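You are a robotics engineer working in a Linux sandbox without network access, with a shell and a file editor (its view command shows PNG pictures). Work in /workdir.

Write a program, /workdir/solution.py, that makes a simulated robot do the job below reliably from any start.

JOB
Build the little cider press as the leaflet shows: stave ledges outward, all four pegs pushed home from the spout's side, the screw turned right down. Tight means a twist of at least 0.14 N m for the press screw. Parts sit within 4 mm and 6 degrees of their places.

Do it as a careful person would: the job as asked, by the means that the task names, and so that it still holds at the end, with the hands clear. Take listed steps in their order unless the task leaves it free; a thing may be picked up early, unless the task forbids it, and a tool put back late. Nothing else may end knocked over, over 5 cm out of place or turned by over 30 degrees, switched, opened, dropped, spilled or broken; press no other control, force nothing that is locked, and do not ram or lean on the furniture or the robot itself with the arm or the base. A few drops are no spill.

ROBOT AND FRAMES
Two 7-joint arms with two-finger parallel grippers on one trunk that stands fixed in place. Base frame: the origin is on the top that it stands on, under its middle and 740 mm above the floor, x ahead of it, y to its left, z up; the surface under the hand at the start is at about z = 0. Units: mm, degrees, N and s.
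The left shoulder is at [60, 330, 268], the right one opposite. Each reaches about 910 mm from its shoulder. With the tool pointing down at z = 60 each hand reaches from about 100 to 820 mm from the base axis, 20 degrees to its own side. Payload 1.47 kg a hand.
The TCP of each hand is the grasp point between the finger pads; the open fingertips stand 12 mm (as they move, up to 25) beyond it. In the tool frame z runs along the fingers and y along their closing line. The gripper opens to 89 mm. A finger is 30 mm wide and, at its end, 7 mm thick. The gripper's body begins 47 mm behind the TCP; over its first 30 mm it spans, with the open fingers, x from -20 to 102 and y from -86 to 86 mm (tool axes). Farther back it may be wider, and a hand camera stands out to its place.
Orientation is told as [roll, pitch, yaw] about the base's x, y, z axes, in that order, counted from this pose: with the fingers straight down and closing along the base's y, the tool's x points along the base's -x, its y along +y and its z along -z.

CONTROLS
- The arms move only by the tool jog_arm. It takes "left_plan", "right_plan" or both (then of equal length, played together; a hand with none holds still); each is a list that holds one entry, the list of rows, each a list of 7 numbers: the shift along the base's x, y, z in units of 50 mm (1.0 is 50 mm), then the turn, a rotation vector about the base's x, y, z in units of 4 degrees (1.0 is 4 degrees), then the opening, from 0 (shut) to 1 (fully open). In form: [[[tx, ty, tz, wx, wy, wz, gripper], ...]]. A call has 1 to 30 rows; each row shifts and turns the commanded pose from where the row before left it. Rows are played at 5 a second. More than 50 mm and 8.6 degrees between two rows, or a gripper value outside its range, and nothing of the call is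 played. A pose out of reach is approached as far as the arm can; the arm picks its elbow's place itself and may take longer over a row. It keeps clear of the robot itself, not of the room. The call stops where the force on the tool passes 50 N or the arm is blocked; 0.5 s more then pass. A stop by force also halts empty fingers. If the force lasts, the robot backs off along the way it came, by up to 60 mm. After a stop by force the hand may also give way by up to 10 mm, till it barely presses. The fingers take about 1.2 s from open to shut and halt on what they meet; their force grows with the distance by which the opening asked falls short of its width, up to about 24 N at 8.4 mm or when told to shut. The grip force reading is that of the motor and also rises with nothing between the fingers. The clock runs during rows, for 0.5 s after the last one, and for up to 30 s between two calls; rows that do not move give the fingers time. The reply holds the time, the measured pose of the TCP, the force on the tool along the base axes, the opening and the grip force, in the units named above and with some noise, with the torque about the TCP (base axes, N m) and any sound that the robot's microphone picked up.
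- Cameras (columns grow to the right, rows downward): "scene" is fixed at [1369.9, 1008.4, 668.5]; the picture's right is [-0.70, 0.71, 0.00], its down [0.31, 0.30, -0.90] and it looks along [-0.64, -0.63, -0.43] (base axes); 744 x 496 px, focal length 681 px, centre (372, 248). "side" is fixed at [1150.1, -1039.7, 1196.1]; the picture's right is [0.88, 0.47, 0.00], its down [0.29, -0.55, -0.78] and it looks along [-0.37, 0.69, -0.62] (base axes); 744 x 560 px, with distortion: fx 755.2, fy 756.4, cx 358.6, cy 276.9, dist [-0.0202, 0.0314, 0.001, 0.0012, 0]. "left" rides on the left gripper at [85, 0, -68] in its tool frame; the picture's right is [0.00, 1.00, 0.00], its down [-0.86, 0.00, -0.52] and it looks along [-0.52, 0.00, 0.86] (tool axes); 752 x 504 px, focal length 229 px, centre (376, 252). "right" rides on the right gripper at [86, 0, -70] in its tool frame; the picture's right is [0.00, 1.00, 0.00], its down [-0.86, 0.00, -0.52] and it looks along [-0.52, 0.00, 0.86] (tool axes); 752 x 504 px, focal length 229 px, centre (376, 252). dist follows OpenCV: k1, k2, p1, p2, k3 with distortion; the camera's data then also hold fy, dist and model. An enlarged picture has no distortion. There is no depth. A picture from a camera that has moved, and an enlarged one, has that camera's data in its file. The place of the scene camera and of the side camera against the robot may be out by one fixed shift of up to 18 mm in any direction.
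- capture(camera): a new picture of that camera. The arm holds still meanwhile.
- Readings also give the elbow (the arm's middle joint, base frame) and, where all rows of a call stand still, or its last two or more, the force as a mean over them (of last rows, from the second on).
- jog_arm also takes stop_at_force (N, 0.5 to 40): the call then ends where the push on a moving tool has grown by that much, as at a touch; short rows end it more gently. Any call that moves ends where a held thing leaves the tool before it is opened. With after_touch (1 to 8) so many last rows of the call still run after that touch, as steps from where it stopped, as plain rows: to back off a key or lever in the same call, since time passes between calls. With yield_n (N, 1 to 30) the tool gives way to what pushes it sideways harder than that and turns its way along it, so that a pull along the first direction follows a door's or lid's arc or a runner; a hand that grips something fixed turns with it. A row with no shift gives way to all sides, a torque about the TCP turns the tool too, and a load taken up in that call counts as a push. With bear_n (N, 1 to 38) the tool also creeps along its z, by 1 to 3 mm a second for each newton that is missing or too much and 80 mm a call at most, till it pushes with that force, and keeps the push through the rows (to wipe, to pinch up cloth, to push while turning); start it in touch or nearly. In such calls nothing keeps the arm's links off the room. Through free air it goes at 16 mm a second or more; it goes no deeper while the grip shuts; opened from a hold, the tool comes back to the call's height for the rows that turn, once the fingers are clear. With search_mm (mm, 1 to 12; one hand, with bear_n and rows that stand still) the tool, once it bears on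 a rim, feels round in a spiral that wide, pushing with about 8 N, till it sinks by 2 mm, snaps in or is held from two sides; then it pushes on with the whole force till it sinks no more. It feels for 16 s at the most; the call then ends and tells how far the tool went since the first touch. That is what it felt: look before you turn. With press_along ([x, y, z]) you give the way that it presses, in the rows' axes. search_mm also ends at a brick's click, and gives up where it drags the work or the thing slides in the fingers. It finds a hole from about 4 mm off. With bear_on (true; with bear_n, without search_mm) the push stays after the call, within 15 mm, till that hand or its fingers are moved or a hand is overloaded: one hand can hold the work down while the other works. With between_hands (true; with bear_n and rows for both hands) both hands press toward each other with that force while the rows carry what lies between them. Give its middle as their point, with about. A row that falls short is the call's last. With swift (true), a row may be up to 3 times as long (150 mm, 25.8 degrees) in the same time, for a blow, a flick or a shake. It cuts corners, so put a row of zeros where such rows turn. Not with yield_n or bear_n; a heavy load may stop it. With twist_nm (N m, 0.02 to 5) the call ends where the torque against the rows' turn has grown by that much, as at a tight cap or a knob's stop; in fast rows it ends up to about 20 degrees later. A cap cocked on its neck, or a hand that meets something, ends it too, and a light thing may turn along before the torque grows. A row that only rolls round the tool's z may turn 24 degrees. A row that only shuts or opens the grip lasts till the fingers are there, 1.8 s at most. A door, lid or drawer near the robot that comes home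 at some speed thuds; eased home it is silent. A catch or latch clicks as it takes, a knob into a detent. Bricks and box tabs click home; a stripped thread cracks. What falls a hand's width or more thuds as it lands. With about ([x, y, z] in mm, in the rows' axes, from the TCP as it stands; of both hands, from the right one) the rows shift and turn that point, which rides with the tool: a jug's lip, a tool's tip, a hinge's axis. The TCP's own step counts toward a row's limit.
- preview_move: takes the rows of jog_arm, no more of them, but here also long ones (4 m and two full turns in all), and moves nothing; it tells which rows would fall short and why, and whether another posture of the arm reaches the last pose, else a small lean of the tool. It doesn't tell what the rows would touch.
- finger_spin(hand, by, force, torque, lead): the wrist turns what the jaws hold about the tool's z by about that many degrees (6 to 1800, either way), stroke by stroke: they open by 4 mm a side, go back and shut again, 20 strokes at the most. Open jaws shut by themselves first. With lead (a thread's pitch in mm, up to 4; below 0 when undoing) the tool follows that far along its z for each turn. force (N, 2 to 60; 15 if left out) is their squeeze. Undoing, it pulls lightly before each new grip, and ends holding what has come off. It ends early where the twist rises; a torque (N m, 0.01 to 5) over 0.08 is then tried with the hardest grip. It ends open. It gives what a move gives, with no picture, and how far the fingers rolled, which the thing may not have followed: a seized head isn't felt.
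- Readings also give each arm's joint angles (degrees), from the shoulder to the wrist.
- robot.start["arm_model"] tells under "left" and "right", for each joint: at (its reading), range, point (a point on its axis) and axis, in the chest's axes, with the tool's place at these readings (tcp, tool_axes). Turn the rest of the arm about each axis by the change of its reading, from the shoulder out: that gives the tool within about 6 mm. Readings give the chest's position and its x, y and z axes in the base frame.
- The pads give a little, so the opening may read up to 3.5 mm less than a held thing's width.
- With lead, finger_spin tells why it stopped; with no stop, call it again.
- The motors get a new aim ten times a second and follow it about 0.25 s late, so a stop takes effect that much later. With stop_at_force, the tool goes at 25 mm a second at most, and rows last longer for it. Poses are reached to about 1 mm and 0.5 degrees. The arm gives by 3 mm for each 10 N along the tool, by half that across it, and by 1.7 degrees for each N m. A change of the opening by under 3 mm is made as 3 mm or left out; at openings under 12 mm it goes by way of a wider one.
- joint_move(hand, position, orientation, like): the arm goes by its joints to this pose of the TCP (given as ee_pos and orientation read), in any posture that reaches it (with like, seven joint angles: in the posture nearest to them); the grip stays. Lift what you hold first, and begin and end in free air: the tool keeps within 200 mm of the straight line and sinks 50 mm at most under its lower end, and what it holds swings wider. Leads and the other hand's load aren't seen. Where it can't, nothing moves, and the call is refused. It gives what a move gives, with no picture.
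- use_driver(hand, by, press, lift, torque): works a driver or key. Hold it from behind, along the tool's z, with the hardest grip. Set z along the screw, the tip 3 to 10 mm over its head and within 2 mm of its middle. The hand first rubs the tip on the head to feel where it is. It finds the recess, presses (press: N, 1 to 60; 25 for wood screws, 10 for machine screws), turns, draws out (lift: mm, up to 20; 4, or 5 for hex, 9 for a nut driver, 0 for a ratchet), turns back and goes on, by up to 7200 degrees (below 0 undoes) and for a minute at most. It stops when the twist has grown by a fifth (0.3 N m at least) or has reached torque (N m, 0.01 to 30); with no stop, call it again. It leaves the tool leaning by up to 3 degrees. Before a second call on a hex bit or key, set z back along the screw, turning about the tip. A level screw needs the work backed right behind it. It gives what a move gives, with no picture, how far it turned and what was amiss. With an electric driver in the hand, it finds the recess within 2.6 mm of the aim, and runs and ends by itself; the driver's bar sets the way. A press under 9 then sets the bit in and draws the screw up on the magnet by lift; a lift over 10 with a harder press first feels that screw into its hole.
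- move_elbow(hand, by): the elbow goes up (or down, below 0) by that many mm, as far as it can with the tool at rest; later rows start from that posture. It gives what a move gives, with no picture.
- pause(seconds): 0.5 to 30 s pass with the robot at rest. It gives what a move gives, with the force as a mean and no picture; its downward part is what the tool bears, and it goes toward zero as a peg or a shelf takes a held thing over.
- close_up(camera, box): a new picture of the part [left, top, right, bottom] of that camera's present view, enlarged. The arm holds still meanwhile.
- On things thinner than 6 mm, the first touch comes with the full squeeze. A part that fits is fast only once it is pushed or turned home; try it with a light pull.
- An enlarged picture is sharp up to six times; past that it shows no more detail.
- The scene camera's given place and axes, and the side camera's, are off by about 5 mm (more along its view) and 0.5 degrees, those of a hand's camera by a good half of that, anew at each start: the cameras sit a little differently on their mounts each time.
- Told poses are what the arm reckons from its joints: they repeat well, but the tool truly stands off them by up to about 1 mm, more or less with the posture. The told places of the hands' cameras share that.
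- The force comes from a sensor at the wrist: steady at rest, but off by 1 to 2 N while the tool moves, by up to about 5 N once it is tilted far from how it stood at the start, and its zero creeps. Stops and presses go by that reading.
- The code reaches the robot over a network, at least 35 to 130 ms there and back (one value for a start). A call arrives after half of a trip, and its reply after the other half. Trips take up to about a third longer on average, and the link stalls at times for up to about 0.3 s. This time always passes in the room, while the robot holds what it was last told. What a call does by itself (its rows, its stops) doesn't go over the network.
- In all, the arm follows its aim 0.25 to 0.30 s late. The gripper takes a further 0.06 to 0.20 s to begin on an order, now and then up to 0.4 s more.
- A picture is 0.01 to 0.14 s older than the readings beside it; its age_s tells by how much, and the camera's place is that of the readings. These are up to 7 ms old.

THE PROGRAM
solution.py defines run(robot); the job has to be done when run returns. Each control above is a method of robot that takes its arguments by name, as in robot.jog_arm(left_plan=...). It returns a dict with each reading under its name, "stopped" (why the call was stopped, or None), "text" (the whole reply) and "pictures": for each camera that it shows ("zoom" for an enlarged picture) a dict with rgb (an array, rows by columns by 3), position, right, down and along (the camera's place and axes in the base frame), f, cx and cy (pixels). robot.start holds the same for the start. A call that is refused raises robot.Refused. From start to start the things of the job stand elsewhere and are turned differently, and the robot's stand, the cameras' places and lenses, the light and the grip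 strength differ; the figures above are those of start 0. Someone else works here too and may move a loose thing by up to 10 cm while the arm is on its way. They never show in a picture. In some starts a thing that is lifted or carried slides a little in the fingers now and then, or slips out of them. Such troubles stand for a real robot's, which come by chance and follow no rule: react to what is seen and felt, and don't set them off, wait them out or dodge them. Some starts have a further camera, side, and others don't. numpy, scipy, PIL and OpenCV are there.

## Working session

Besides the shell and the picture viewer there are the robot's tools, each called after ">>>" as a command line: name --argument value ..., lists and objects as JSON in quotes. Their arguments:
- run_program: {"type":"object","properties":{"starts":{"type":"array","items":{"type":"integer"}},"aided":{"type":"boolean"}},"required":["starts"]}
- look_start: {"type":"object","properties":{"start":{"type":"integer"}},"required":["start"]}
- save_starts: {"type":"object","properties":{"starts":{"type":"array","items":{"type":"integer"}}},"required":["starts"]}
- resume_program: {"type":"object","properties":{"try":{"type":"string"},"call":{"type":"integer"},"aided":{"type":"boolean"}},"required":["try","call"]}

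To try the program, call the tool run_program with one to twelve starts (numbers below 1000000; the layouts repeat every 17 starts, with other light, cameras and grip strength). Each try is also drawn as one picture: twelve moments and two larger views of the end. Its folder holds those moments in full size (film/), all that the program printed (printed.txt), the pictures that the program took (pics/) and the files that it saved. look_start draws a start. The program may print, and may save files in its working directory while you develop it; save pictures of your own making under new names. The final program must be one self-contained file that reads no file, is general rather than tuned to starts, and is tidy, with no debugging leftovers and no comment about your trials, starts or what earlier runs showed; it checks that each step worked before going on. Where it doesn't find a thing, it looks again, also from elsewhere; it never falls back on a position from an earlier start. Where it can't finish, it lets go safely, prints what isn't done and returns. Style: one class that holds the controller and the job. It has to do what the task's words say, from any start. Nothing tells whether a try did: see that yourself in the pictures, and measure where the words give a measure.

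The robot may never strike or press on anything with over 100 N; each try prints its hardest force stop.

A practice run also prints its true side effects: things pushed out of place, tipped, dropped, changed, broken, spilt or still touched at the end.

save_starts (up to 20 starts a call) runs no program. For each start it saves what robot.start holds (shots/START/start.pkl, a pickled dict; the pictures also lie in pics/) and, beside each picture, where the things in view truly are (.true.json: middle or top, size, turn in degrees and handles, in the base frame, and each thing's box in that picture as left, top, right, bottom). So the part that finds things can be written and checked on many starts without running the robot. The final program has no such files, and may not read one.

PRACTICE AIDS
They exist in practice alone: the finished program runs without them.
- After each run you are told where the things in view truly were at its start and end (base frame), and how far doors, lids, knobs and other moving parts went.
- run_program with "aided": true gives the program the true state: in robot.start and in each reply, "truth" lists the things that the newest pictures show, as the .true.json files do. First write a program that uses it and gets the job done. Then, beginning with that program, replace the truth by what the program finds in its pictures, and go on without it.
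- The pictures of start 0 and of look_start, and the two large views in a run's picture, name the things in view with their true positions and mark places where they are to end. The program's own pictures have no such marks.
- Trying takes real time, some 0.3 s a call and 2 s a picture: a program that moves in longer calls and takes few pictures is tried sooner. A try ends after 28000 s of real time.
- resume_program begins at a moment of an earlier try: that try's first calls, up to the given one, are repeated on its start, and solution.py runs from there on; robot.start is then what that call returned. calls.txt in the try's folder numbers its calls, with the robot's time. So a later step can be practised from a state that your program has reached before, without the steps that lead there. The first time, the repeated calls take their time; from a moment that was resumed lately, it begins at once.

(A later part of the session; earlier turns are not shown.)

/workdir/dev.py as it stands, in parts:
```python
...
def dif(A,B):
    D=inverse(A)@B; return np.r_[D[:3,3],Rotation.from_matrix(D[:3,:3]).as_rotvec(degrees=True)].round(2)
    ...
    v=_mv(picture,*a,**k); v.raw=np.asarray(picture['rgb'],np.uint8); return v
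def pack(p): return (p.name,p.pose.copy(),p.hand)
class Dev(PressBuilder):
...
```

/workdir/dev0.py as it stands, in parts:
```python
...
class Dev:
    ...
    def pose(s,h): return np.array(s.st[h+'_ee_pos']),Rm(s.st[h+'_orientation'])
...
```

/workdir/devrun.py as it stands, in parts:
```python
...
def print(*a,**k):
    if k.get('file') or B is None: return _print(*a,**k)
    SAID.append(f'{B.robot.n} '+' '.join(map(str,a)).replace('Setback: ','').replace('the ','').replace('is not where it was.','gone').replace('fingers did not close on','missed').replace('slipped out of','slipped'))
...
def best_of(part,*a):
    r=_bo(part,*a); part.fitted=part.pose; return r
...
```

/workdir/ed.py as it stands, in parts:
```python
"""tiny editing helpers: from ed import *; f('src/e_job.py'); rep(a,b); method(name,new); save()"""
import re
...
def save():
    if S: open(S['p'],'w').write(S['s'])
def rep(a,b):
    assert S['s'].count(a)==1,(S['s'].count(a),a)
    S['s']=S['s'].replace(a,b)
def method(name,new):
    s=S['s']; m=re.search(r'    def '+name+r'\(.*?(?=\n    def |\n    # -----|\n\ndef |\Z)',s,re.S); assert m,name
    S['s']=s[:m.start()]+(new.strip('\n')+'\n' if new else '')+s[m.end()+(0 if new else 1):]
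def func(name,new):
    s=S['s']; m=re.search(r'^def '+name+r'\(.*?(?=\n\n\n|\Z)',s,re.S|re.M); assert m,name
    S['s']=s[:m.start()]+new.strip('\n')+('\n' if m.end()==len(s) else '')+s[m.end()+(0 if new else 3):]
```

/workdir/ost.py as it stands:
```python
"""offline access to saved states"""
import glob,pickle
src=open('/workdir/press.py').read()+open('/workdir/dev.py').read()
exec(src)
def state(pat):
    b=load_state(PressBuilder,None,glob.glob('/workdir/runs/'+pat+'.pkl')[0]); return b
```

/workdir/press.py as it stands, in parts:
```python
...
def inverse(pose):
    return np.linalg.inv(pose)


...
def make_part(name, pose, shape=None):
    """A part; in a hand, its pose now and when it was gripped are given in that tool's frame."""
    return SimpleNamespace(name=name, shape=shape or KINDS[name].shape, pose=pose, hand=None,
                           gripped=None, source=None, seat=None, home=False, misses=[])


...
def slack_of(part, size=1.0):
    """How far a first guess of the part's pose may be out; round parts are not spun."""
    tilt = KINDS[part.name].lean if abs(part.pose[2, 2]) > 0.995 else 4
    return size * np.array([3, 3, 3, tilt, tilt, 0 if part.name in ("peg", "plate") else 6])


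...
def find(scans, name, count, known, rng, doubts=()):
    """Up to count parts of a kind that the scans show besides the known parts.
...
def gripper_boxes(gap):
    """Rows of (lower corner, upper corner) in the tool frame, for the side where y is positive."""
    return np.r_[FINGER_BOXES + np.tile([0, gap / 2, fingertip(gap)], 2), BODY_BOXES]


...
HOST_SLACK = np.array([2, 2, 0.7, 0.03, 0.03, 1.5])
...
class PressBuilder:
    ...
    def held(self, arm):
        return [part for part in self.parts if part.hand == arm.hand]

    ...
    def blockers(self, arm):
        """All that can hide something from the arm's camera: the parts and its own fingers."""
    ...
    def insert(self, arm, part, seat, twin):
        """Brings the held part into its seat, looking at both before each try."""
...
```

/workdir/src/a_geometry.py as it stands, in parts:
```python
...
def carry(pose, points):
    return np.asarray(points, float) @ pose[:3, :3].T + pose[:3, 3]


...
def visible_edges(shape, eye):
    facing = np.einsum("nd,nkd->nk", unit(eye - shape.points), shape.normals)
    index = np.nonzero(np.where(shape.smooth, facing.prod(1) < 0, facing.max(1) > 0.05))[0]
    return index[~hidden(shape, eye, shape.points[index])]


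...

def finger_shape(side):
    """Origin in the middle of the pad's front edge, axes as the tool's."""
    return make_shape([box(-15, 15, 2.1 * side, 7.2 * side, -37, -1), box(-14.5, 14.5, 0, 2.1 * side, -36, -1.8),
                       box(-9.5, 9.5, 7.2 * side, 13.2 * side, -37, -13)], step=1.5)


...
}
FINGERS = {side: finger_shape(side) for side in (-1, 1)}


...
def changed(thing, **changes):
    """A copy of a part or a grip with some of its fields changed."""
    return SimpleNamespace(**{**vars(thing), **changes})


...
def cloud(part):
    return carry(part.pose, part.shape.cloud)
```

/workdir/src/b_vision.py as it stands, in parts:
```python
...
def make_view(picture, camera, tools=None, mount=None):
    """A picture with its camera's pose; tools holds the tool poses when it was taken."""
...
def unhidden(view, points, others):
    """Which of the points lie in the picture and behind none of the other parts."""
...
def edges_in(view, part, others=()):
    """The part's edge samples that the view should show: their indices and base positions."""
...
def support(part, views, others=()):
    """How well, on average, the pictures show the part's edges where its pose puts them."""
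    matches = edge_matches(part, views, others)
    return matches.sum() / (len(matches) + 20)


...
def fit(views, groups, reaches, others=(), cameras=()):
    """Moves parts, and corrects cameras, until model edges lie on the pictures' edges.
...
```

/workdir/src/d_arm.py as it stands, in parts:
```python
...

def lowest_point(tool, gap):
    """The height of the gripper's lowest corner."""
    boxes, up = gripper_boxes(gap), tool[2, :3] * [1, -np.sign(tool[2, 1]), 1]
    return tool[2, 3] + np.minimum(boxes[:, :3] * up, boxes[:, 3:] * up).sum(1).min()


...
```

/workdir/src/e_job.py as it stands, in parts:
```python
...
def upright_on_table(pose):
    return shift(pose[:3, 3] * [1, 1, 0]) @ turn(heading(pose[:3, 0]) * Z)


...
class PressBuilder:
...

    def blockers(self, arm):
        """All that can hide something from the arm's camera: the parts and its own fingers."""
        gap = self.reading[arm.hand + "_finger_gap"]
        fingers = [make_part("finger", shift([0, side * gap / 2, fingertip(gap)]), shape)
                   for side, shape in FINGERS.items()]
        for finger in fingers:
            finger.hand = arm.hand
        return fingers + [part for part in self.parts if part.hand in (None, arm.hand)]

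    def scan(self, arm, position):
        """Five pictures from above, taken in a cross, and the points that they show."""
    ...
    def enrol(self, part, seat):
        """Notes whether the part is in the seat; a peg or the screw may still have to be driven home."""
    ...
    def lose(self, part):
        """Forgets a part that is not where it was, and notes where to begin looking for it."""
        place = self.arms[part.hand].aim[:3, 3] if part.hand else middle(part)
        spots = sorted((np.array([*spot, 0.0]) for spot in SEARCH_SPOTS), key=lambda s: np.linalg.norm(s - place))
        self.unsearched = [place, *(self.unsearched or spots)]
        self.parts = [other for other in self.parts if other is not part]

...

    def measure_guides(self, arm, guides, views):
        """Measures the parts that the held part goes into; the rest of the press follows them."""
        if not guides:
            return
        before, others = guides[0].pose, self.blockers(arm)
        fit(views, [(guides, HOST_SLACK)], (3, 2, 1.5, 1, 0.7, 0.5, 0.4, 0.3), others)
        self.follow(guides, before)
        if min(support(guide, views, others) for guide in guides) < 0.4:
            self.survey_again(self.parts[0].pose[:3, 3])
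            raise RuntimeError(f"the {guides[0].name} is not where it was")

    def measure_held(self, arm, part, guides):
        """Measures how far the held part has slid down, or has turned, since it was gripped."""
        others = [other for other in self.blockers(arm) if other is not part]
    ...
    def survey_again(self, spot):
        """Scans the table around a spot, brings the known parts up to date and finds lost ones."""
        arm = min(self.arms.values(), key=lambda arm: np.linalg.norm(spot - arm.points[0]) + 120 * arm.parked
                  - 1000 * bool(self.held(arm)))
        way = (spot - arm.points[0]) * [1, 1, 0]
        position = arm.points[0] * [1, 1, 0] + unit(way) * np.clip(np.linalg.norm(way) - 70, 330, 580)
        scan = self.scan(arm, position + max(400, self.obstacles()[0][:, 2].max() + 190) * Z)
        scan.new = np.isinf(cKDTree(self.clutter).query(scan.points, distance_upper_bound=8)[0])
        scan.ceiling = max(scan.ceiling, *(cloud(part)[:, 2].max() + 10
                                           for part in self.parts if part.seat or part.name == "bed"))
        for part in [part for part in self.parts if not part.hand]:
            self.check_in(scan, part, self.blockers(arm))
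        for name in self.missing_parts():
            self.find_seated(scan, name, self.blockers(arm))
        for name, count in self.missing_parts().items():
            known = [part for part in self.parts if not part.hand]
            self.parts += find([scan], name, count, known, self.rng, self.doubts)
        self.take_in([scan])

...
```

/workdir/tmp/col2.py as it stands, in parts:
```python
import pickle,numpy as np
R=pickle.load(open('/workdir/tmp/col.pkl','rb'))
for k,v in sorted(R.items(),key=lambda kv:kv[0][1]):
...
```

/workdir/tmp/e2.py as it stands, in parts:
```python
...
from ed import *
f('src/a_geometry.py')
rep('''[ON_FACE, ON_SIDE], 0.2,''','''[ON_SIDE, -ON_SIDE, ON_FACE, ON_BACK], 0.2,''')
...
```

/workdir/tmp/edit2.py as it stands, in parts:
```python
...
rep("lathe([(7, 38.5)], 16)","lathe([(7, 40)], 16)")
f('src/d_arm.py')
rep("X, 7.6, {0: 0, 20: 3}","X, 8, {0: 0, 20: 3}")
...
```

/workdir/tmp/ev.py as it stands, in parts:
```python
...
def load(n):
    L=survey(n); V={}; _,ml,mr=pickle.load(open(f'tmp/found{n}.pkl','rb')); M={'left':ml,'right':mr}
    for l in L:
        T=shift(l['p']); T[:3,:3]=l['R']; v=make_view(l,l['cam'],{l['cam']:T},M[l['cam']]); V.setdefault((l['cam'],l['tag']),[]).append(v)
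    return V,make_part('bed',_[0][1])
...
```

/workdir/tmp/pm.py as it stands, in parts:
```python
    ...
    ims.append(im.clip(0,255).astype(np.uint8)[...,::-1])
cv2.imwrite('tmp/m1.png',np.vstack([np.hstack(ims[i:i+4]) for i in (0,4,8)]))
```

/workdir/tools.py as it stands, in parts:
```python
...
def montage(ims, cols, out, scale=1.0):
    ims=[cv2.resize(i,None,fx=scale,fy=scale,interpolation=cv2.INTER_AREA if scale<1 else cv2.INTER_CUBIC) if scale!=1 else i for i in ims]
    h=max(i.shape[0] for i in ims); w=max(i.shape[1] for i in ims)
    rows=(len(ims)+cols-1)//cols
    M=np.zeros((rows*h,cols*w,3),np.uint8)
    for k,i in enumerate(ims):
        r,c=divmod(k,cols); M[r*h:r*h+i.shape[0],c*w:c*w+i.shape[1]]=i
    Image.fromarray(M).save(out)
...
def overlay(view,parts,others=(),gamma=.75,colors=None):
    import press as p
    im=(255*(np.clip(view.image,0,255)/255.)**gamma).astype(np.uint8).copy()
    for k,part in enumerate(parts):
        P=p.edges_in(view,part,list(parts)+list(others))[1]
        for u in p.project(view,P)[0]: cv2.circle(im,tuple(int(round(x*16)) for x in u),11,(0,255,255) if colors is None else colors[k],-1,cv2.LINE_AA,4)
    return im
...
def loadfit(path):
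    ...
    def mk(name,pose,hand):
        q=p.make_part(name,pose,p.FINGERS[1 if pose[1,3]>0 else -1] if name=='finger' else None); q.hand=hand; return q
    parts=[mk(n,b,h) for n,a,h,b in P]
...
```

```bash
cd /workdir && ./lg 035_start105 590 600 150; ls runs/035_start105/pics | tail -4; ls runs/035_start105/pics | wc -l; grep -h "fit guide beam" runs/035*/log.txt | awk '{print $NF}' | sort -n | tr '\n' ' '; echo; grep -h "fit guide upright" runs/035*/log.txt | awk '{print $NF}' | sort -n | tr '\n' ' '; echo;  grep -h "fit guide bed" runs/035*/log.txt | awk '{print $NF}' | sort -n | head -30 | tr '\n' ' '
```

```text
590 l 1179.1 [618.7,447.0,41.6] [-0.1,0.0,-176.5] F [0.17,0.03,-0.71] T [0.02,0.0,0.0] g 23.5 
591 l 1181.1 [618.7,447.1,41.7] [-0.1,0.0,-176.9] F [0.11,-0.21,-0.45] T [0.01,0.06,0.01] g 15.1 
592 l 1183.1 [618.4,447.2,49.7] [-0.1,0.0,-176.9] F [0.23,-0.08,-0.51] T [0.0,0.07,0.0] g 15.1 
593 l 1185.9 [618.5,447.5,86.7] [-0.1,0.0,-176.9] F [0.26,-0.16,-0.48] T [0.02,0.07,0.0] g 15.1 
# put peg left cost 0.5 [17]
594 l 1188.9 [618.7,447.6,270.0] [-0.1,0.0,-176.9] F [-0.32,-0.45,-0.11] T [0.06,0.03,0.0] g 15.1 
595 joint l 1191.8 [623.0,287.4,270.2] [0.0,0.2,-97.2] F [0.1,-0.1,-0.6] T [0.01,0.04,0.0] g 15.1 
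596 l 1193.4 [622.8,286.9,231.2] [0.0,0.2,-96.8] F [0.39,-0.15,-1.01] T [0.03,0.06,0.0] g 15.1 
598 l 1197.4 [622.5,287.2,270.7] [0.1,0.2,-96.8] F [-0.21,0.12,0.07] T [-0.03,0.11,0.0] g 15.1 
599 joint l 1199.6 [355.3,213.5,343.0] [0.0,12.0,179.7] F [0.0,0.0,-0.1] T [-0.01,0.01,0.0] g 15.1 
600 l 1201.1 [355.8,213.2,343.5] [0.0,12.1,179.8] F [0.01,0.01,0.08] T [0.0,-0.01,0.01] g 15.1 
779_zoom.json
779_zoom.png
781_zoom.json
781_zoom.png
514
0.33 0.37 0.38 0.41 0.44 0.44 0.44 0.45 0.45 0.46 0.46 0.47 0.47 0.48 0.48 0.48 0.49 0.49 0.49 0.49 0.49 0.50 0.50 0.50 0.50 0.51 0.51 0.51 0.52 0.52 0.52 0.52 0.52 0.52 0.52 0.52 0.53 0.53 0.54 0.54 0.54 0.54 0.55 0.55 0.55 0.57 0.58 0.63 0.64 0.68 0.68 0.69 0.70 0.70 0.70 0.71 0.72 0.72 0.72 0.72 0.72 0.73 0.73 0.73 0.73 0.76 0.76 0.76 0.77 0.77 0.78 
0.39 0.40 0.40 0.48 0.48 0.58 0.58 0.58 0.59 0.60 0.61 0.61 0.62 0.62 0.63 0.63 0.64 0.64 0.65 0.66 0.67 0.67 
0.44 0.47 0.48 0.49 0.51 0.51 0.51 0.51 0.51 0.52 0.53 0.53 0.53 0.53 0.54 0.54 0.54 0.54 0.54 0.54 0.55 0.55 0.55 0.55 0.55 0.56 0.56 0.56 0.57 0.57 
```

```bash
cd /workdir && ls runs/035_start105/pics | head -3; grep -n "^59[5-8] " runs/035_start105/calls.txt; cat > tmp/pic.py <<'E'
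"""views from the pics folder: pic('035_start105',597)"""
import sys; sys.path.insert(0,'/workdir')
from tools import *
from ost import *
def zooms_of(run):
    calls=[int(l.split()[0]) for l in open(f'/workdir/runs/{run}/calls.txt') if l.strip().endswith('close_up')]
    files=sorted(glob.glob(f'/workdir/runs/{run}/pics/*_zoom.png'),key=lambda f:int(os.path.basename(f).split('_')[0]))
    return calls,files
if __name__=='__main__':
    c,f=zooms_of(sys.argv[1]); print(len(c),len(f),c[:5],[os.path.basename(x) for x in f[:5]],c[-3:],[os.path.basename(x) for x in f[-3:]]); print(open(f[-1][:-3]+'json').read()[:600])
E
./p tmp/pic.py 035_start105
```

```text
000_left.json
000_left.png
000_right.json
595:595 1191.8 s joint_move
596:596 1193.4 s jog_arm
597:597 1193.6 s close_up
598:598 1197.4 s jog_arm
253 253 [8, 10, 12, 14, 16] ['010_zoom.png', '012_zoom.png', '014_zoom.png', '017_zoom.png', '019_zoom.png'] [715, 717, 719] ['777_zoom.png', '779_zoom.png', '781_zoom.png']
{"position": [425.0, 183.6, 429.8], "right": [0.0059, -1.0, -0.0012], "down": [-0.9452, -0.0059, 0.3265], "along": [-0.3265, -0.0008, -0.9452], "f": 430.0, "cx": 376.0, "cy": 443.8, "age_s": 0.033}
```

```bash
cd /workdir && cat >> tmp/pic.py <<'E'
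def pic(run,call,b,hand):
    c,f=zooms_of(run); p=f[c.index(call)]; J=json.load(open(p[:-3]+'json')); J['rgb']=np.array(Image.open(p).convert('RGB'))
    arm=b.arms[hand]; v=make_view(J,hand,mount=arm.mount); v.tools={hand:v.told@inverse(arm.camera)}; return v
E
cat > tmp/v1.py <<'E'
import sys; sys.path.insert(0,'/workdir'); sys.path.insert(0,'/workdir/tmp')
from pic import *
b=state('035_start105/state582'); v=pic('035_start105',597,b,'left')
b2=state('035_start105/state609')
beam=[p for p in b.parts if p.name=='beam'][0]; peg=[p for p in b2.parts if p.hand][0]
O=[p for p in b.parts if p.seat or p.name=='bed']+b2.blockers(b2.arms['left'])[:2]+[peg]
print(support(beam,[v],O),len(edges_in(v,beam,O)[0])); i0=overlay(v,[beam],O)
a=beam.pose; fit([v],[([beam],HOST_SLACK)],(3,2,1.5,1,.7,.5,.4,.3),O); print(dif(a,beam.pose),support(beam,[v],O))
i1=overlay(v,[beam],O)
beam.pose=a; fit([v],[([beam],[2,2,2,1,1,1.5])],(3,2,1.5,1,.7,.5,.4,.3),O); print(dif(a,beam.pose),support(beam,[v],O))
montage([i0,i1],2,'tmp/m1.png',1)
E
./p tmp/v1.py
```

```text
0.2526282213063662 490
[ 1.2   1.23 -1.2   0.    0.   -0.39] 0.3845555689550406
[ 1.48  0.36 -1.6   0.26 -0.15  0.27] 0.37345515750950353
```

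View /workdir/tmp/m1.png

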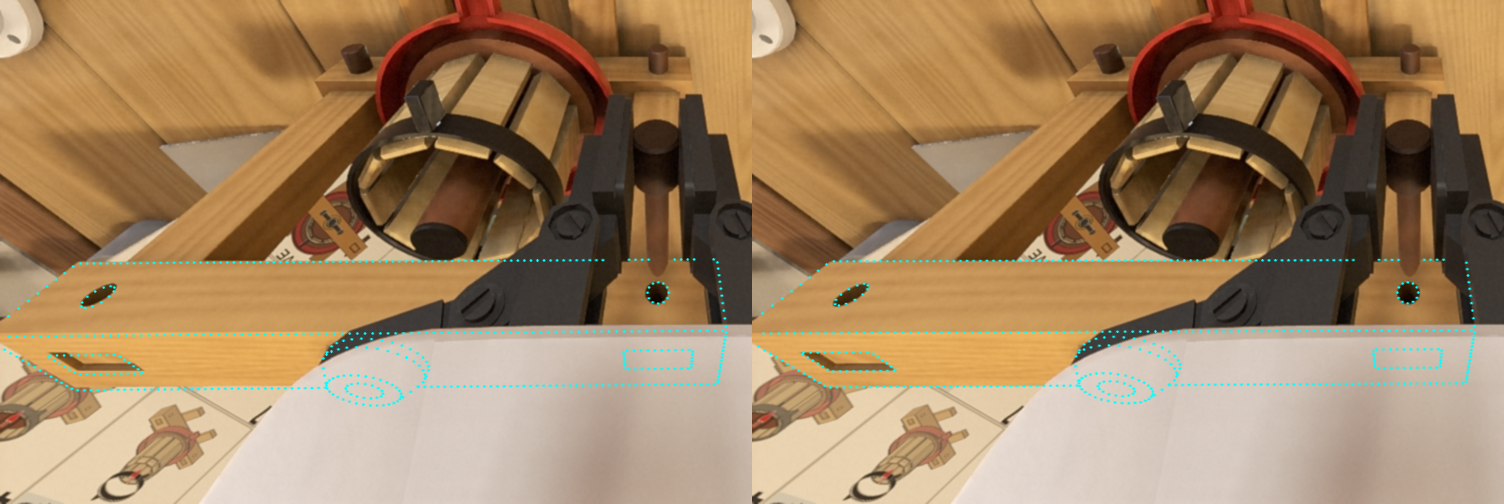

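```bash
cd /workdir && cat > tmp/v1.py <<'E'
import sys; sys.path.insert(0,'/workdir'); sys.path.insert(0,'/workdir/tmp')
from pic import *
def gp(hand,gap):
    boxes=gripper_boxes(gap)[:6]
    planes=[np.r_[np.c_[np.eye(3),-b[3:]],np.c_[-np.eye(3),b[:3]]]*[1,s,1,1] for b in boxes for s in (1,-1)]
    g=make_part('gripper',np.eye(4),SimpleNamespace(planes=planes,middle=0*Z,radius=np.inf)); g.hand=hand; return g
ims=[]
b=state('035_start105/state582')
L=[(pic('035_start105',597,b,'left'),15.1)]
for f in glob.glob('runs/035_start107/fit*held.pkl'):
    V,P,O=loadfit(f[5:])
    if P[0].name in('beam','upright','hoop') and len(L)<4: L.append((V[0],2*abs([o for o in O if o.name=='finger'][0].pose[1,3])))
for v,gap in L:
    hand=list(v.tools)[0]; r,c=np.mgrid[2:504:7,2:752:7].reshape(2,-1)
    P=v.pose[:3,3]+np.c_[c,r,np.ones(len(r))]@np.linalg.inv(v.lens).T@v.pose[:3,:3].T*300
    sh=unhidden(v,P,[gp(hand,gap)]); im=np.uint8(255*(v.image/255)**.6)
    for x,y in zip(c[~sh],r[~sh]): cv2.circle(im,(int(x),int(y)),1,(0,255,0),-1)
    ims.append(im)
montage(ims,2,'tmp/m1.png',.75)
E
./p tmp/v1.py
```

```text
(no output)
```

View /workdir/tmp/m1.png

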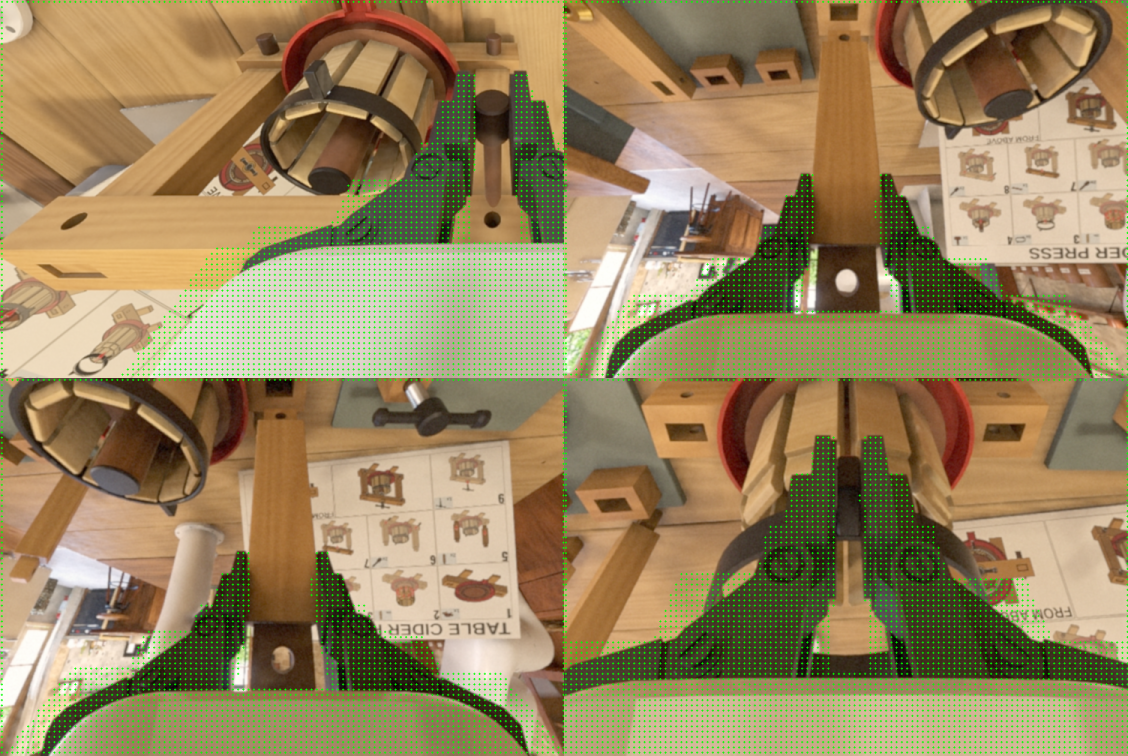

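```bash
cd /workdir && cat > tmp/e1.py <<'E'
import sys; sys.path.insert(0,'/workdir')
from ed import *
f('src/a_geometry.py')
func('finger_shape','')
rep('''FINGERS = {side: finger_shape(side) for side in (-1, 1)}
''','')
f('src/d_arm.py')
rep('''def lowest_point(''','''def gripper_part(hand, gap):
    """The gripper without its camera, as a part that can hide others."""
    planes = [np.r_[np.c_[np.eye(3), -corners[3:]], np.c_[-np.eye(3), corners[:3]]] * [1, side, 1, 1]
              for corners in gripper_boxes(gap)[:-2] for side in (1, -1)]
    shape = SimpleNamespace(planes=planes, middle=0 * Z, radius=np.inf)
    return changed(make_part("gripper", np.eye(4), shape), hand=hand)


def lowest_point(''')
f('src/e_job.py')
method('blockers','''
    def blockers(self, arm):
        """All that can hide something from the arm's camera: the parts and its own gripper."""
        gripper = gripper_part(arm.hand, self.reading[arm.hand + "_finger_gap"])
        return [gripper] + [part for part in self.parts if part.hand in (None, arm.hand)]
''')
method('measure_guides','''
    def measure_guides(self, arm, guides, views):
        """Measures the parts that the held part goes into; the rest of the press follows them."""
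        if not guides:
            return
        trials = [changed(guide) for guide in guides]
        others = [other for other in self.blockers(arm) if not any(other is guide for guide in guides)]
        fit(views, [(trials, HOST_SLACK)], (3, 2, 1.5, 1, 0.7, 0.5, 0.4, 0.3), others)
        if min(support(trial, views, others + trials) for trial in trials) < 0.4:
            self.survey_again(self.parts[0].pose[:3, 3])
            raise RuntimeError(f"the {guides[0].name} is not where it was")
        self.move_press(trials[0].pose @ inverse(guides[0].pose))
''')
method('follow','''
    def press(self):
        """The bed and the parts that are built onto it."""
        return [part for part in self.parts if part.seat or part.name == "bed"]

    def move_press(self, motion):
        for part in self.press():
            part.pose = motion @ part.pose
''')
rep('''        scan.ceiling = max(scan.ceiling, *(cloud(part)[:, 2].max() + 10
                                           for part in self.parts if part.seat or part.name == "bed"))
        for part in [part for part in self.parts if not part.hand]:
''','''        scan.ceiling = max(cloud(part)[:, 2].max() + 10 for part in self.press())
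        self.check_press(scan, self.blockers(arm))
        for part in [part for part in self.parts[1:] if not part.hand]:
''')
method('check_in','''
    def check_press(self, scan, others):
        """Measures anew where the press stands, if the scan takes it in."""
        bed = self.parts[0]
        if unhidden(scan.view, cloud(bed), []).mean() < 0.9:
            return
        fit(scan.views, [(self.press(), 2 * HOST_SLACK)], (4, 3, 2, 1.5, 1, 0.7, 0.5), others)
        found = find([scan], "bed", 1, [], self.rng) if support(bed, scan.views, others) < 0.4 else []
        self.move_press(upright_on_table((found or [bed])[0].pose) @ inverse(bed.pose))

    def check_in(self, scan, part, others):
        """Measures a known part anew if the scan should show it, and forgets it if it is gone."""
        others, trial = [other for other in others if other is not part], changed(part)
        facing = visible_edges(part.shape, carry(inverse(part.pose), scan.view.pose[:3, 3]))
        if len(edges_in(scan.view, part, others)[0]) < 0.6 * len(facing):
            return
        if part.seat and best_of(trial, [part.pose], slack_of(part, 0.2), scan.views, others, (1.5, 1, 0.7)) > 0.35:
            return
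        if best_of(part, [part.pose], slack_of(part, 0.7), scan.views, others, (3, 2, 1.5, 1, 0.7, 0.5)) < 0.3:
            self.lose(part)
        elif part.seat:
            self.enrol(part, part.seat)
''')
f('dev.py')
rep('''def pack(p): return (p.name,p.pose.copy(),p.hand)''','''def pack(p): return (p.name,p.pose.copy() if p.name!='gripper' else 2*p.shape.planes[0][4,3],p.hand)''')
f('tools.py')
rep('''        q=p.make_part(name,pose,p.FINGERS[1 if pose[1,3]>0 else -1] if name=='finger' else None); q.hand=hand; return q''','''        if name in('finger','gripper'): return p.gripper_part(hand,pose if name=='gripper' else 2*abs(pose[1,3]))
        q=p.make_part(name,pose); q.hand=hand; return q''')
save()
E
./p tmp/e1.py; ./p build.py; grep -n "follow\|FINGERS" src/*.py devrun.py | head; cat > tmp/t3.py <<'E'
import sys; sys.path.insert(0,'/workdir'); sys.path.insert(0,'/workdir/tmp')
from pic import *
b=state('035_start105/state582'); v=pic('035_start105',597,b,'left')
b2=state('035_start105/state609')
beam=[p for p in b.parts if p.name=='beam'][0]; peg=[p for p in b2.parts if p.hand][0]
O=[p for p in b.parts if p.seat or p.name=='bed']+b2.blockers(b2.arms['left'])[:1]+[peg]
a=beam.pose; fit([v],[([beam],HOST_SLACK)],(3,2,1.5,1,.7,.5,.4,.3),O); print(dif(a,beam.pose),support(beam,[v],O),len(edges_in(v,beam,O)[0]),pack(O[-2]))
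import collections; R=collections.defaultdict(list)
for f in sorted(glob.glob('runs/035_start1[01][58]/fit*held.pkl')):
    V,P,O=loadfit(f[5:]); R[P[0].name].append(round(support(P[0],V[:1],O),2))
for k in R: print(k,sorted(R[k])[:14])
E
./p tmp/t3.py
```

```text
src/e_job.py:559:        """Measures the parts that the held part goes into; the rest of the press follows them."""
src/e_job.py:915:        """Works until the press is built, or until setbacks follow each other without progress."""
[ 0.6   0.97 -1.01  0.    0.   -0.46] 0.6784159318636555 201 ('gripper', np.float64(15.1), 'left')
stave [np.float64(0.52), np.float64(0.52), np.float64(0.53), np.float64(0.53), np.float64(0.54), np.float64(0.56), np.float64(0.57), np.float64(0.57), np.float64(0.58), np.float64(0.6), np.float64(0.61), np.float64(0.62), np.float64(0.62), np.float64(0.62)]
hoop [np.float64(0.56), np.float64(0.61), np.float64(0.67), np.float64(0.74)]
plate [np.float64(0.65), np.float64(0.65), np.float64(0.67), np.float64(0.69)]
upright [np.float64(0.57), np.float64(0.57), np.float64(0.64), np.float64(0.64), np.float64(0.64), np.float64(0.7), np.float64(0.7), np.float64(0.71), np.float64(0.73)]
peg [np.float64(0.59), np.float64(0.59), np.float64(0.6), np.float64(0.6), np.float64(0.6), np.float64(0.61), np.float64(0.61), np.float64(0.61), np.float64(0.62), np.float64(0.62), np.float64(0.62), np.float64(0.62), np.float64(0.63), np.float64(0.63)]
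beam [np.float64(0.44), np.float64(0.64), np.float64(0.65), np.float64(0.72)]
screw [np.float64(0.63), np.float64(0.74), np.float64(0.75)]
```

```bash
cd /workdir && ./lg 035_start102 352 420 170 | grep -v "fit guide\|joint" | head -48
```

```text
352 l 545.6 [464.5,239.4,148.0] [-0.3,-0.3,-169.3] F [-0.2,0.0,0.5] T [0.02,0.01,-0.01] g 10.9 ["row 15: F
# enter True [-0.15 0.23 -0.27 0.27 -0.08 0.16]
353 l 547.1 [464.5,239.4,148.0] [-0.3,-0.2,-169.3] F [-0.1,-0.02,0.16] T [0.01,-0.04,-0.01] g 20.0 
354 l 549.1 [464.7,239.2,197.9] [-0.3,-0.2,-169.3] F [-0.24,0.0,0.21] T [0.02,-0.03,-0.01] g 20.0 
# fit sits stave [ 0.37 -0.63 0.6 -0.03 0.08 -0.18] s0.69/0.63
# sits True short 0.3
#state 356 ['stave']
# inspect hoop ([426.0,-182.7,11.5],[80.3,-0.2,0.1]) left grip ([0.0,77.0,26.9],[-90.0,0.0,180.0]) 8
358 l 556.0 [297.9,-115.7,114.0] [0.0,-0.1,170.2] F [-0.05,-0.17,-0.04] T [0.05,-0.01,-0.01] g 16.1 
360 l 557.8 [350.3,-169.9,87.9] [0.0,-0.1,170.2] F [0.02,-0.33,-0.05] T [0.04,-0.03,0.0] g 16.1 
# fit inspect hoop [ 0.23 0.86 -0.83 -0.35 -0.11 0.91] s0.57/0.64
362 l 559.4 [348.4,-171.0,82.3] [-0.4,0.1,171.2] F [-0.08,-0.18,0.08] T [0.0,0.0,-0.01] g 16.1 
363 l 561.8 [348.5,-171.6,51.2] [-0.4,0.1,171.2] F [-0.2,0.8,2.2] T [0.05,0.0,-0.02] g 16.1 ["row 10: F
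364 l 563.0 [348.5,-171.6,51.3] [-0.4,0.1,171.2] F [0.04,0.04,0.8] T [0.0,-0.01,-0.01] g 16.1 
365 l 565.0 [348.9,-171.7,101.1] [-0.4,0.2,171.2] F [-0.02,-0.02,0.08] T [0.0,0.04,-0.02] g 16.1 
# EXC the fingers did not close on the hoop
#state 365 ['stave']
# 365 aside hoop
# inspect hoop ([425.1,-182.3,10.7],[81.2,-0.3,-0.3]) right grip ([29.0,-50.2,26.7],[-150.0,0.0,-180.0]) 4
366 l 578.9 [348.5,-171.1,149.7] [-0.4,0.1,171.2] F [-0.12,0.01,0.28] T [0.03,-0.06,-0.02] g 16.1 
368 l 582.8 [329.7,519.5,380.3] [-0.1,0.2,-160.1] F [-0.14,-0.07,0.1] T [-0.01,-0.04,-0.01] g 16.1 
370 r 587.1 [498.9,-89.8,112.6] [-0.1,-0.2,111.4] F [0.3,0.0,0.05] T [-0.01,0.08,0.01] g 12.0 
372 r 588.9 [479.0,-161.7,87.6] [-0.1,-0.2,111.4] F [0.11,-0.08,-0.08] T [0.04,0.04,0.01] g 12.0 
# fit inspect hoop [ 0.16 -0.32 0.33 0.33 0.52 0.47] s0.59/0.62
374 r 590.5 [479.9,-160.3,82.3] [0.2,0.0,111.9] F [0.03,-0.11,0.09] T [0.06,0.03,0.01] g 12.0 
375 r 593.5 [479.4,-160.8,37.4] [0.2,0.0,111.9] F [0.15,0.01,0.03] T [0.06,0.02,0.0] g 12.0 
376 r 595.3 [479.3,-160.8,37.2] [0.2,0.1,111.9] F [-0.03,-0.26,0.18] T [0.12,0.08,0.01] g 5.2 
377 r 597.0 [479.4,-160.7,45.2] [0.1,0.0,111.9] F [0.17,-0.14,-1.61] T [0.08,-0.04,0.02] g 5.2 
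378 r 599.6 [479.6,-160.2,82.0] [0.1,0.0,111.9] F [0.31,0.13,-1.69] T [0.04,-0.02,0.01] g 5.2 
# put hoop right cost 12.9 ([610.0,-350.0,0.0],[90.0,0.0,0.0])
379 r 601.0 [479.4,-160.8,119.7] [0.1,0.0,111.9] F [-0.1,-0.24,-1.25] T [0.06,-0.02,0.0] g 5.2 
381 r 605.7 [660.2,-321.9,66.3] [-0.1,-0.1,120.2] F [0.18,-0.05,-1.74] T [0.08,-0.06,0.0] g 5.2 
# fit held hoop [-0.93 -1. 0.39 0.45 -0.36 0.58] s0.64 3s
383 r 609.6 [660.4,-322.5,33.3] [0.3,0.2,120.7] F [0.18,0.05,-1.6] T [0.1,-0.05,0.02] g 5.2 
385 r 611.0 [660.0,-322.3,30.6] [0.3,0.2,120.7] F [0.11,-0.17,-1.64] T [0.13,-0.06,0.0] g 5.2 
386 r 613.2 [660.0,-322.4,27.0] [0.4,0.2,120.7] F [0.2,-0.3,-1.6] T [0.13,-0.03,0.0] g 5.2 ["row 8: F
# enter True [-0.16 -0.09 0.04 0.03 -0.16 0.12]
387 r 614.8 [660.2,-322.4,26.9] [0.4,0.2,120.7] F [0.12,-0.22,-0.32] T [0.09,0.04,0.0] g 14.0 
388 r 616.8 [660.0,-322.0,77.1] [0.4,0.2,120.7] F [0.18,-0.1,0.12] T [0.06,0.07,-0.01] g 14.0 
# fit sits hoop [-0.43 -0.74 0.28 0.15 0.09 -0.15] s0.64
# sits True short [-0.59 -0.83 0.32 0.19 -0.07 -0.03]
#state 389 ['stave']
# inspect hoop ([610.8,-350.6,0.3],[90.0,-0.1,0.2]) right grip ([0.0,-77.0,26.9],[-90.0,0.0,180.0]) 8
391 r 620.6 [628.2,-396.2,102.6] [-0.1,0.0,-179.9] F [0.12,-0.06,0.03] T [0.01,0.05,0.0] g 16.9 
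393 r 622.5 [687.8,-350.3,76.9] [-0.1,-0.1,-179.9] F [0.58,0.02,0.03] T [0.08,0.06,0.0] g 16.9 
# fit inspect hoop [0.21 0.24 0.01 0.06 0.15 0.11] s0.66/0.60
395 r 624.1 [688.3,-350.7,71.8] [-0.1,0.0,-179.9] F [0.32,0.12,-0.1] T [-0.01,0.08,0.0] g 16.9 
396 r 626.3 [688.4,-350.2,41.4] [-0.1,-0.1,-179.9] F [0.4,0.0,0.8] T [0.06,0.06,0.0] g 16.9 ["row 9: F
```

```bash
cd /workdir && ls && wc -l src/*.py solution.py && cat cfg.json
```

```text
__pycache__
ba.py
build.py
cfg.json
dev.py
dev0.py
dev1.py
devrun.py
ed.py
lg
lx
m2.py
m3.py
m4.py
m5.py
m6.py
m7.py
m_bed.py
map.py
ost.py
p
pics
press.py
runs
shots
show.py
show2.py
solution.py
src
start0
tmp
tools.py
vis0.py
   283 src/a_geometry.py
   246 src/b_vision.py
   235 src/c_finding.py
   219 src/d_arm.py
   927 src/e_job.py
  1957 solution.py
  3867 total
{}
```

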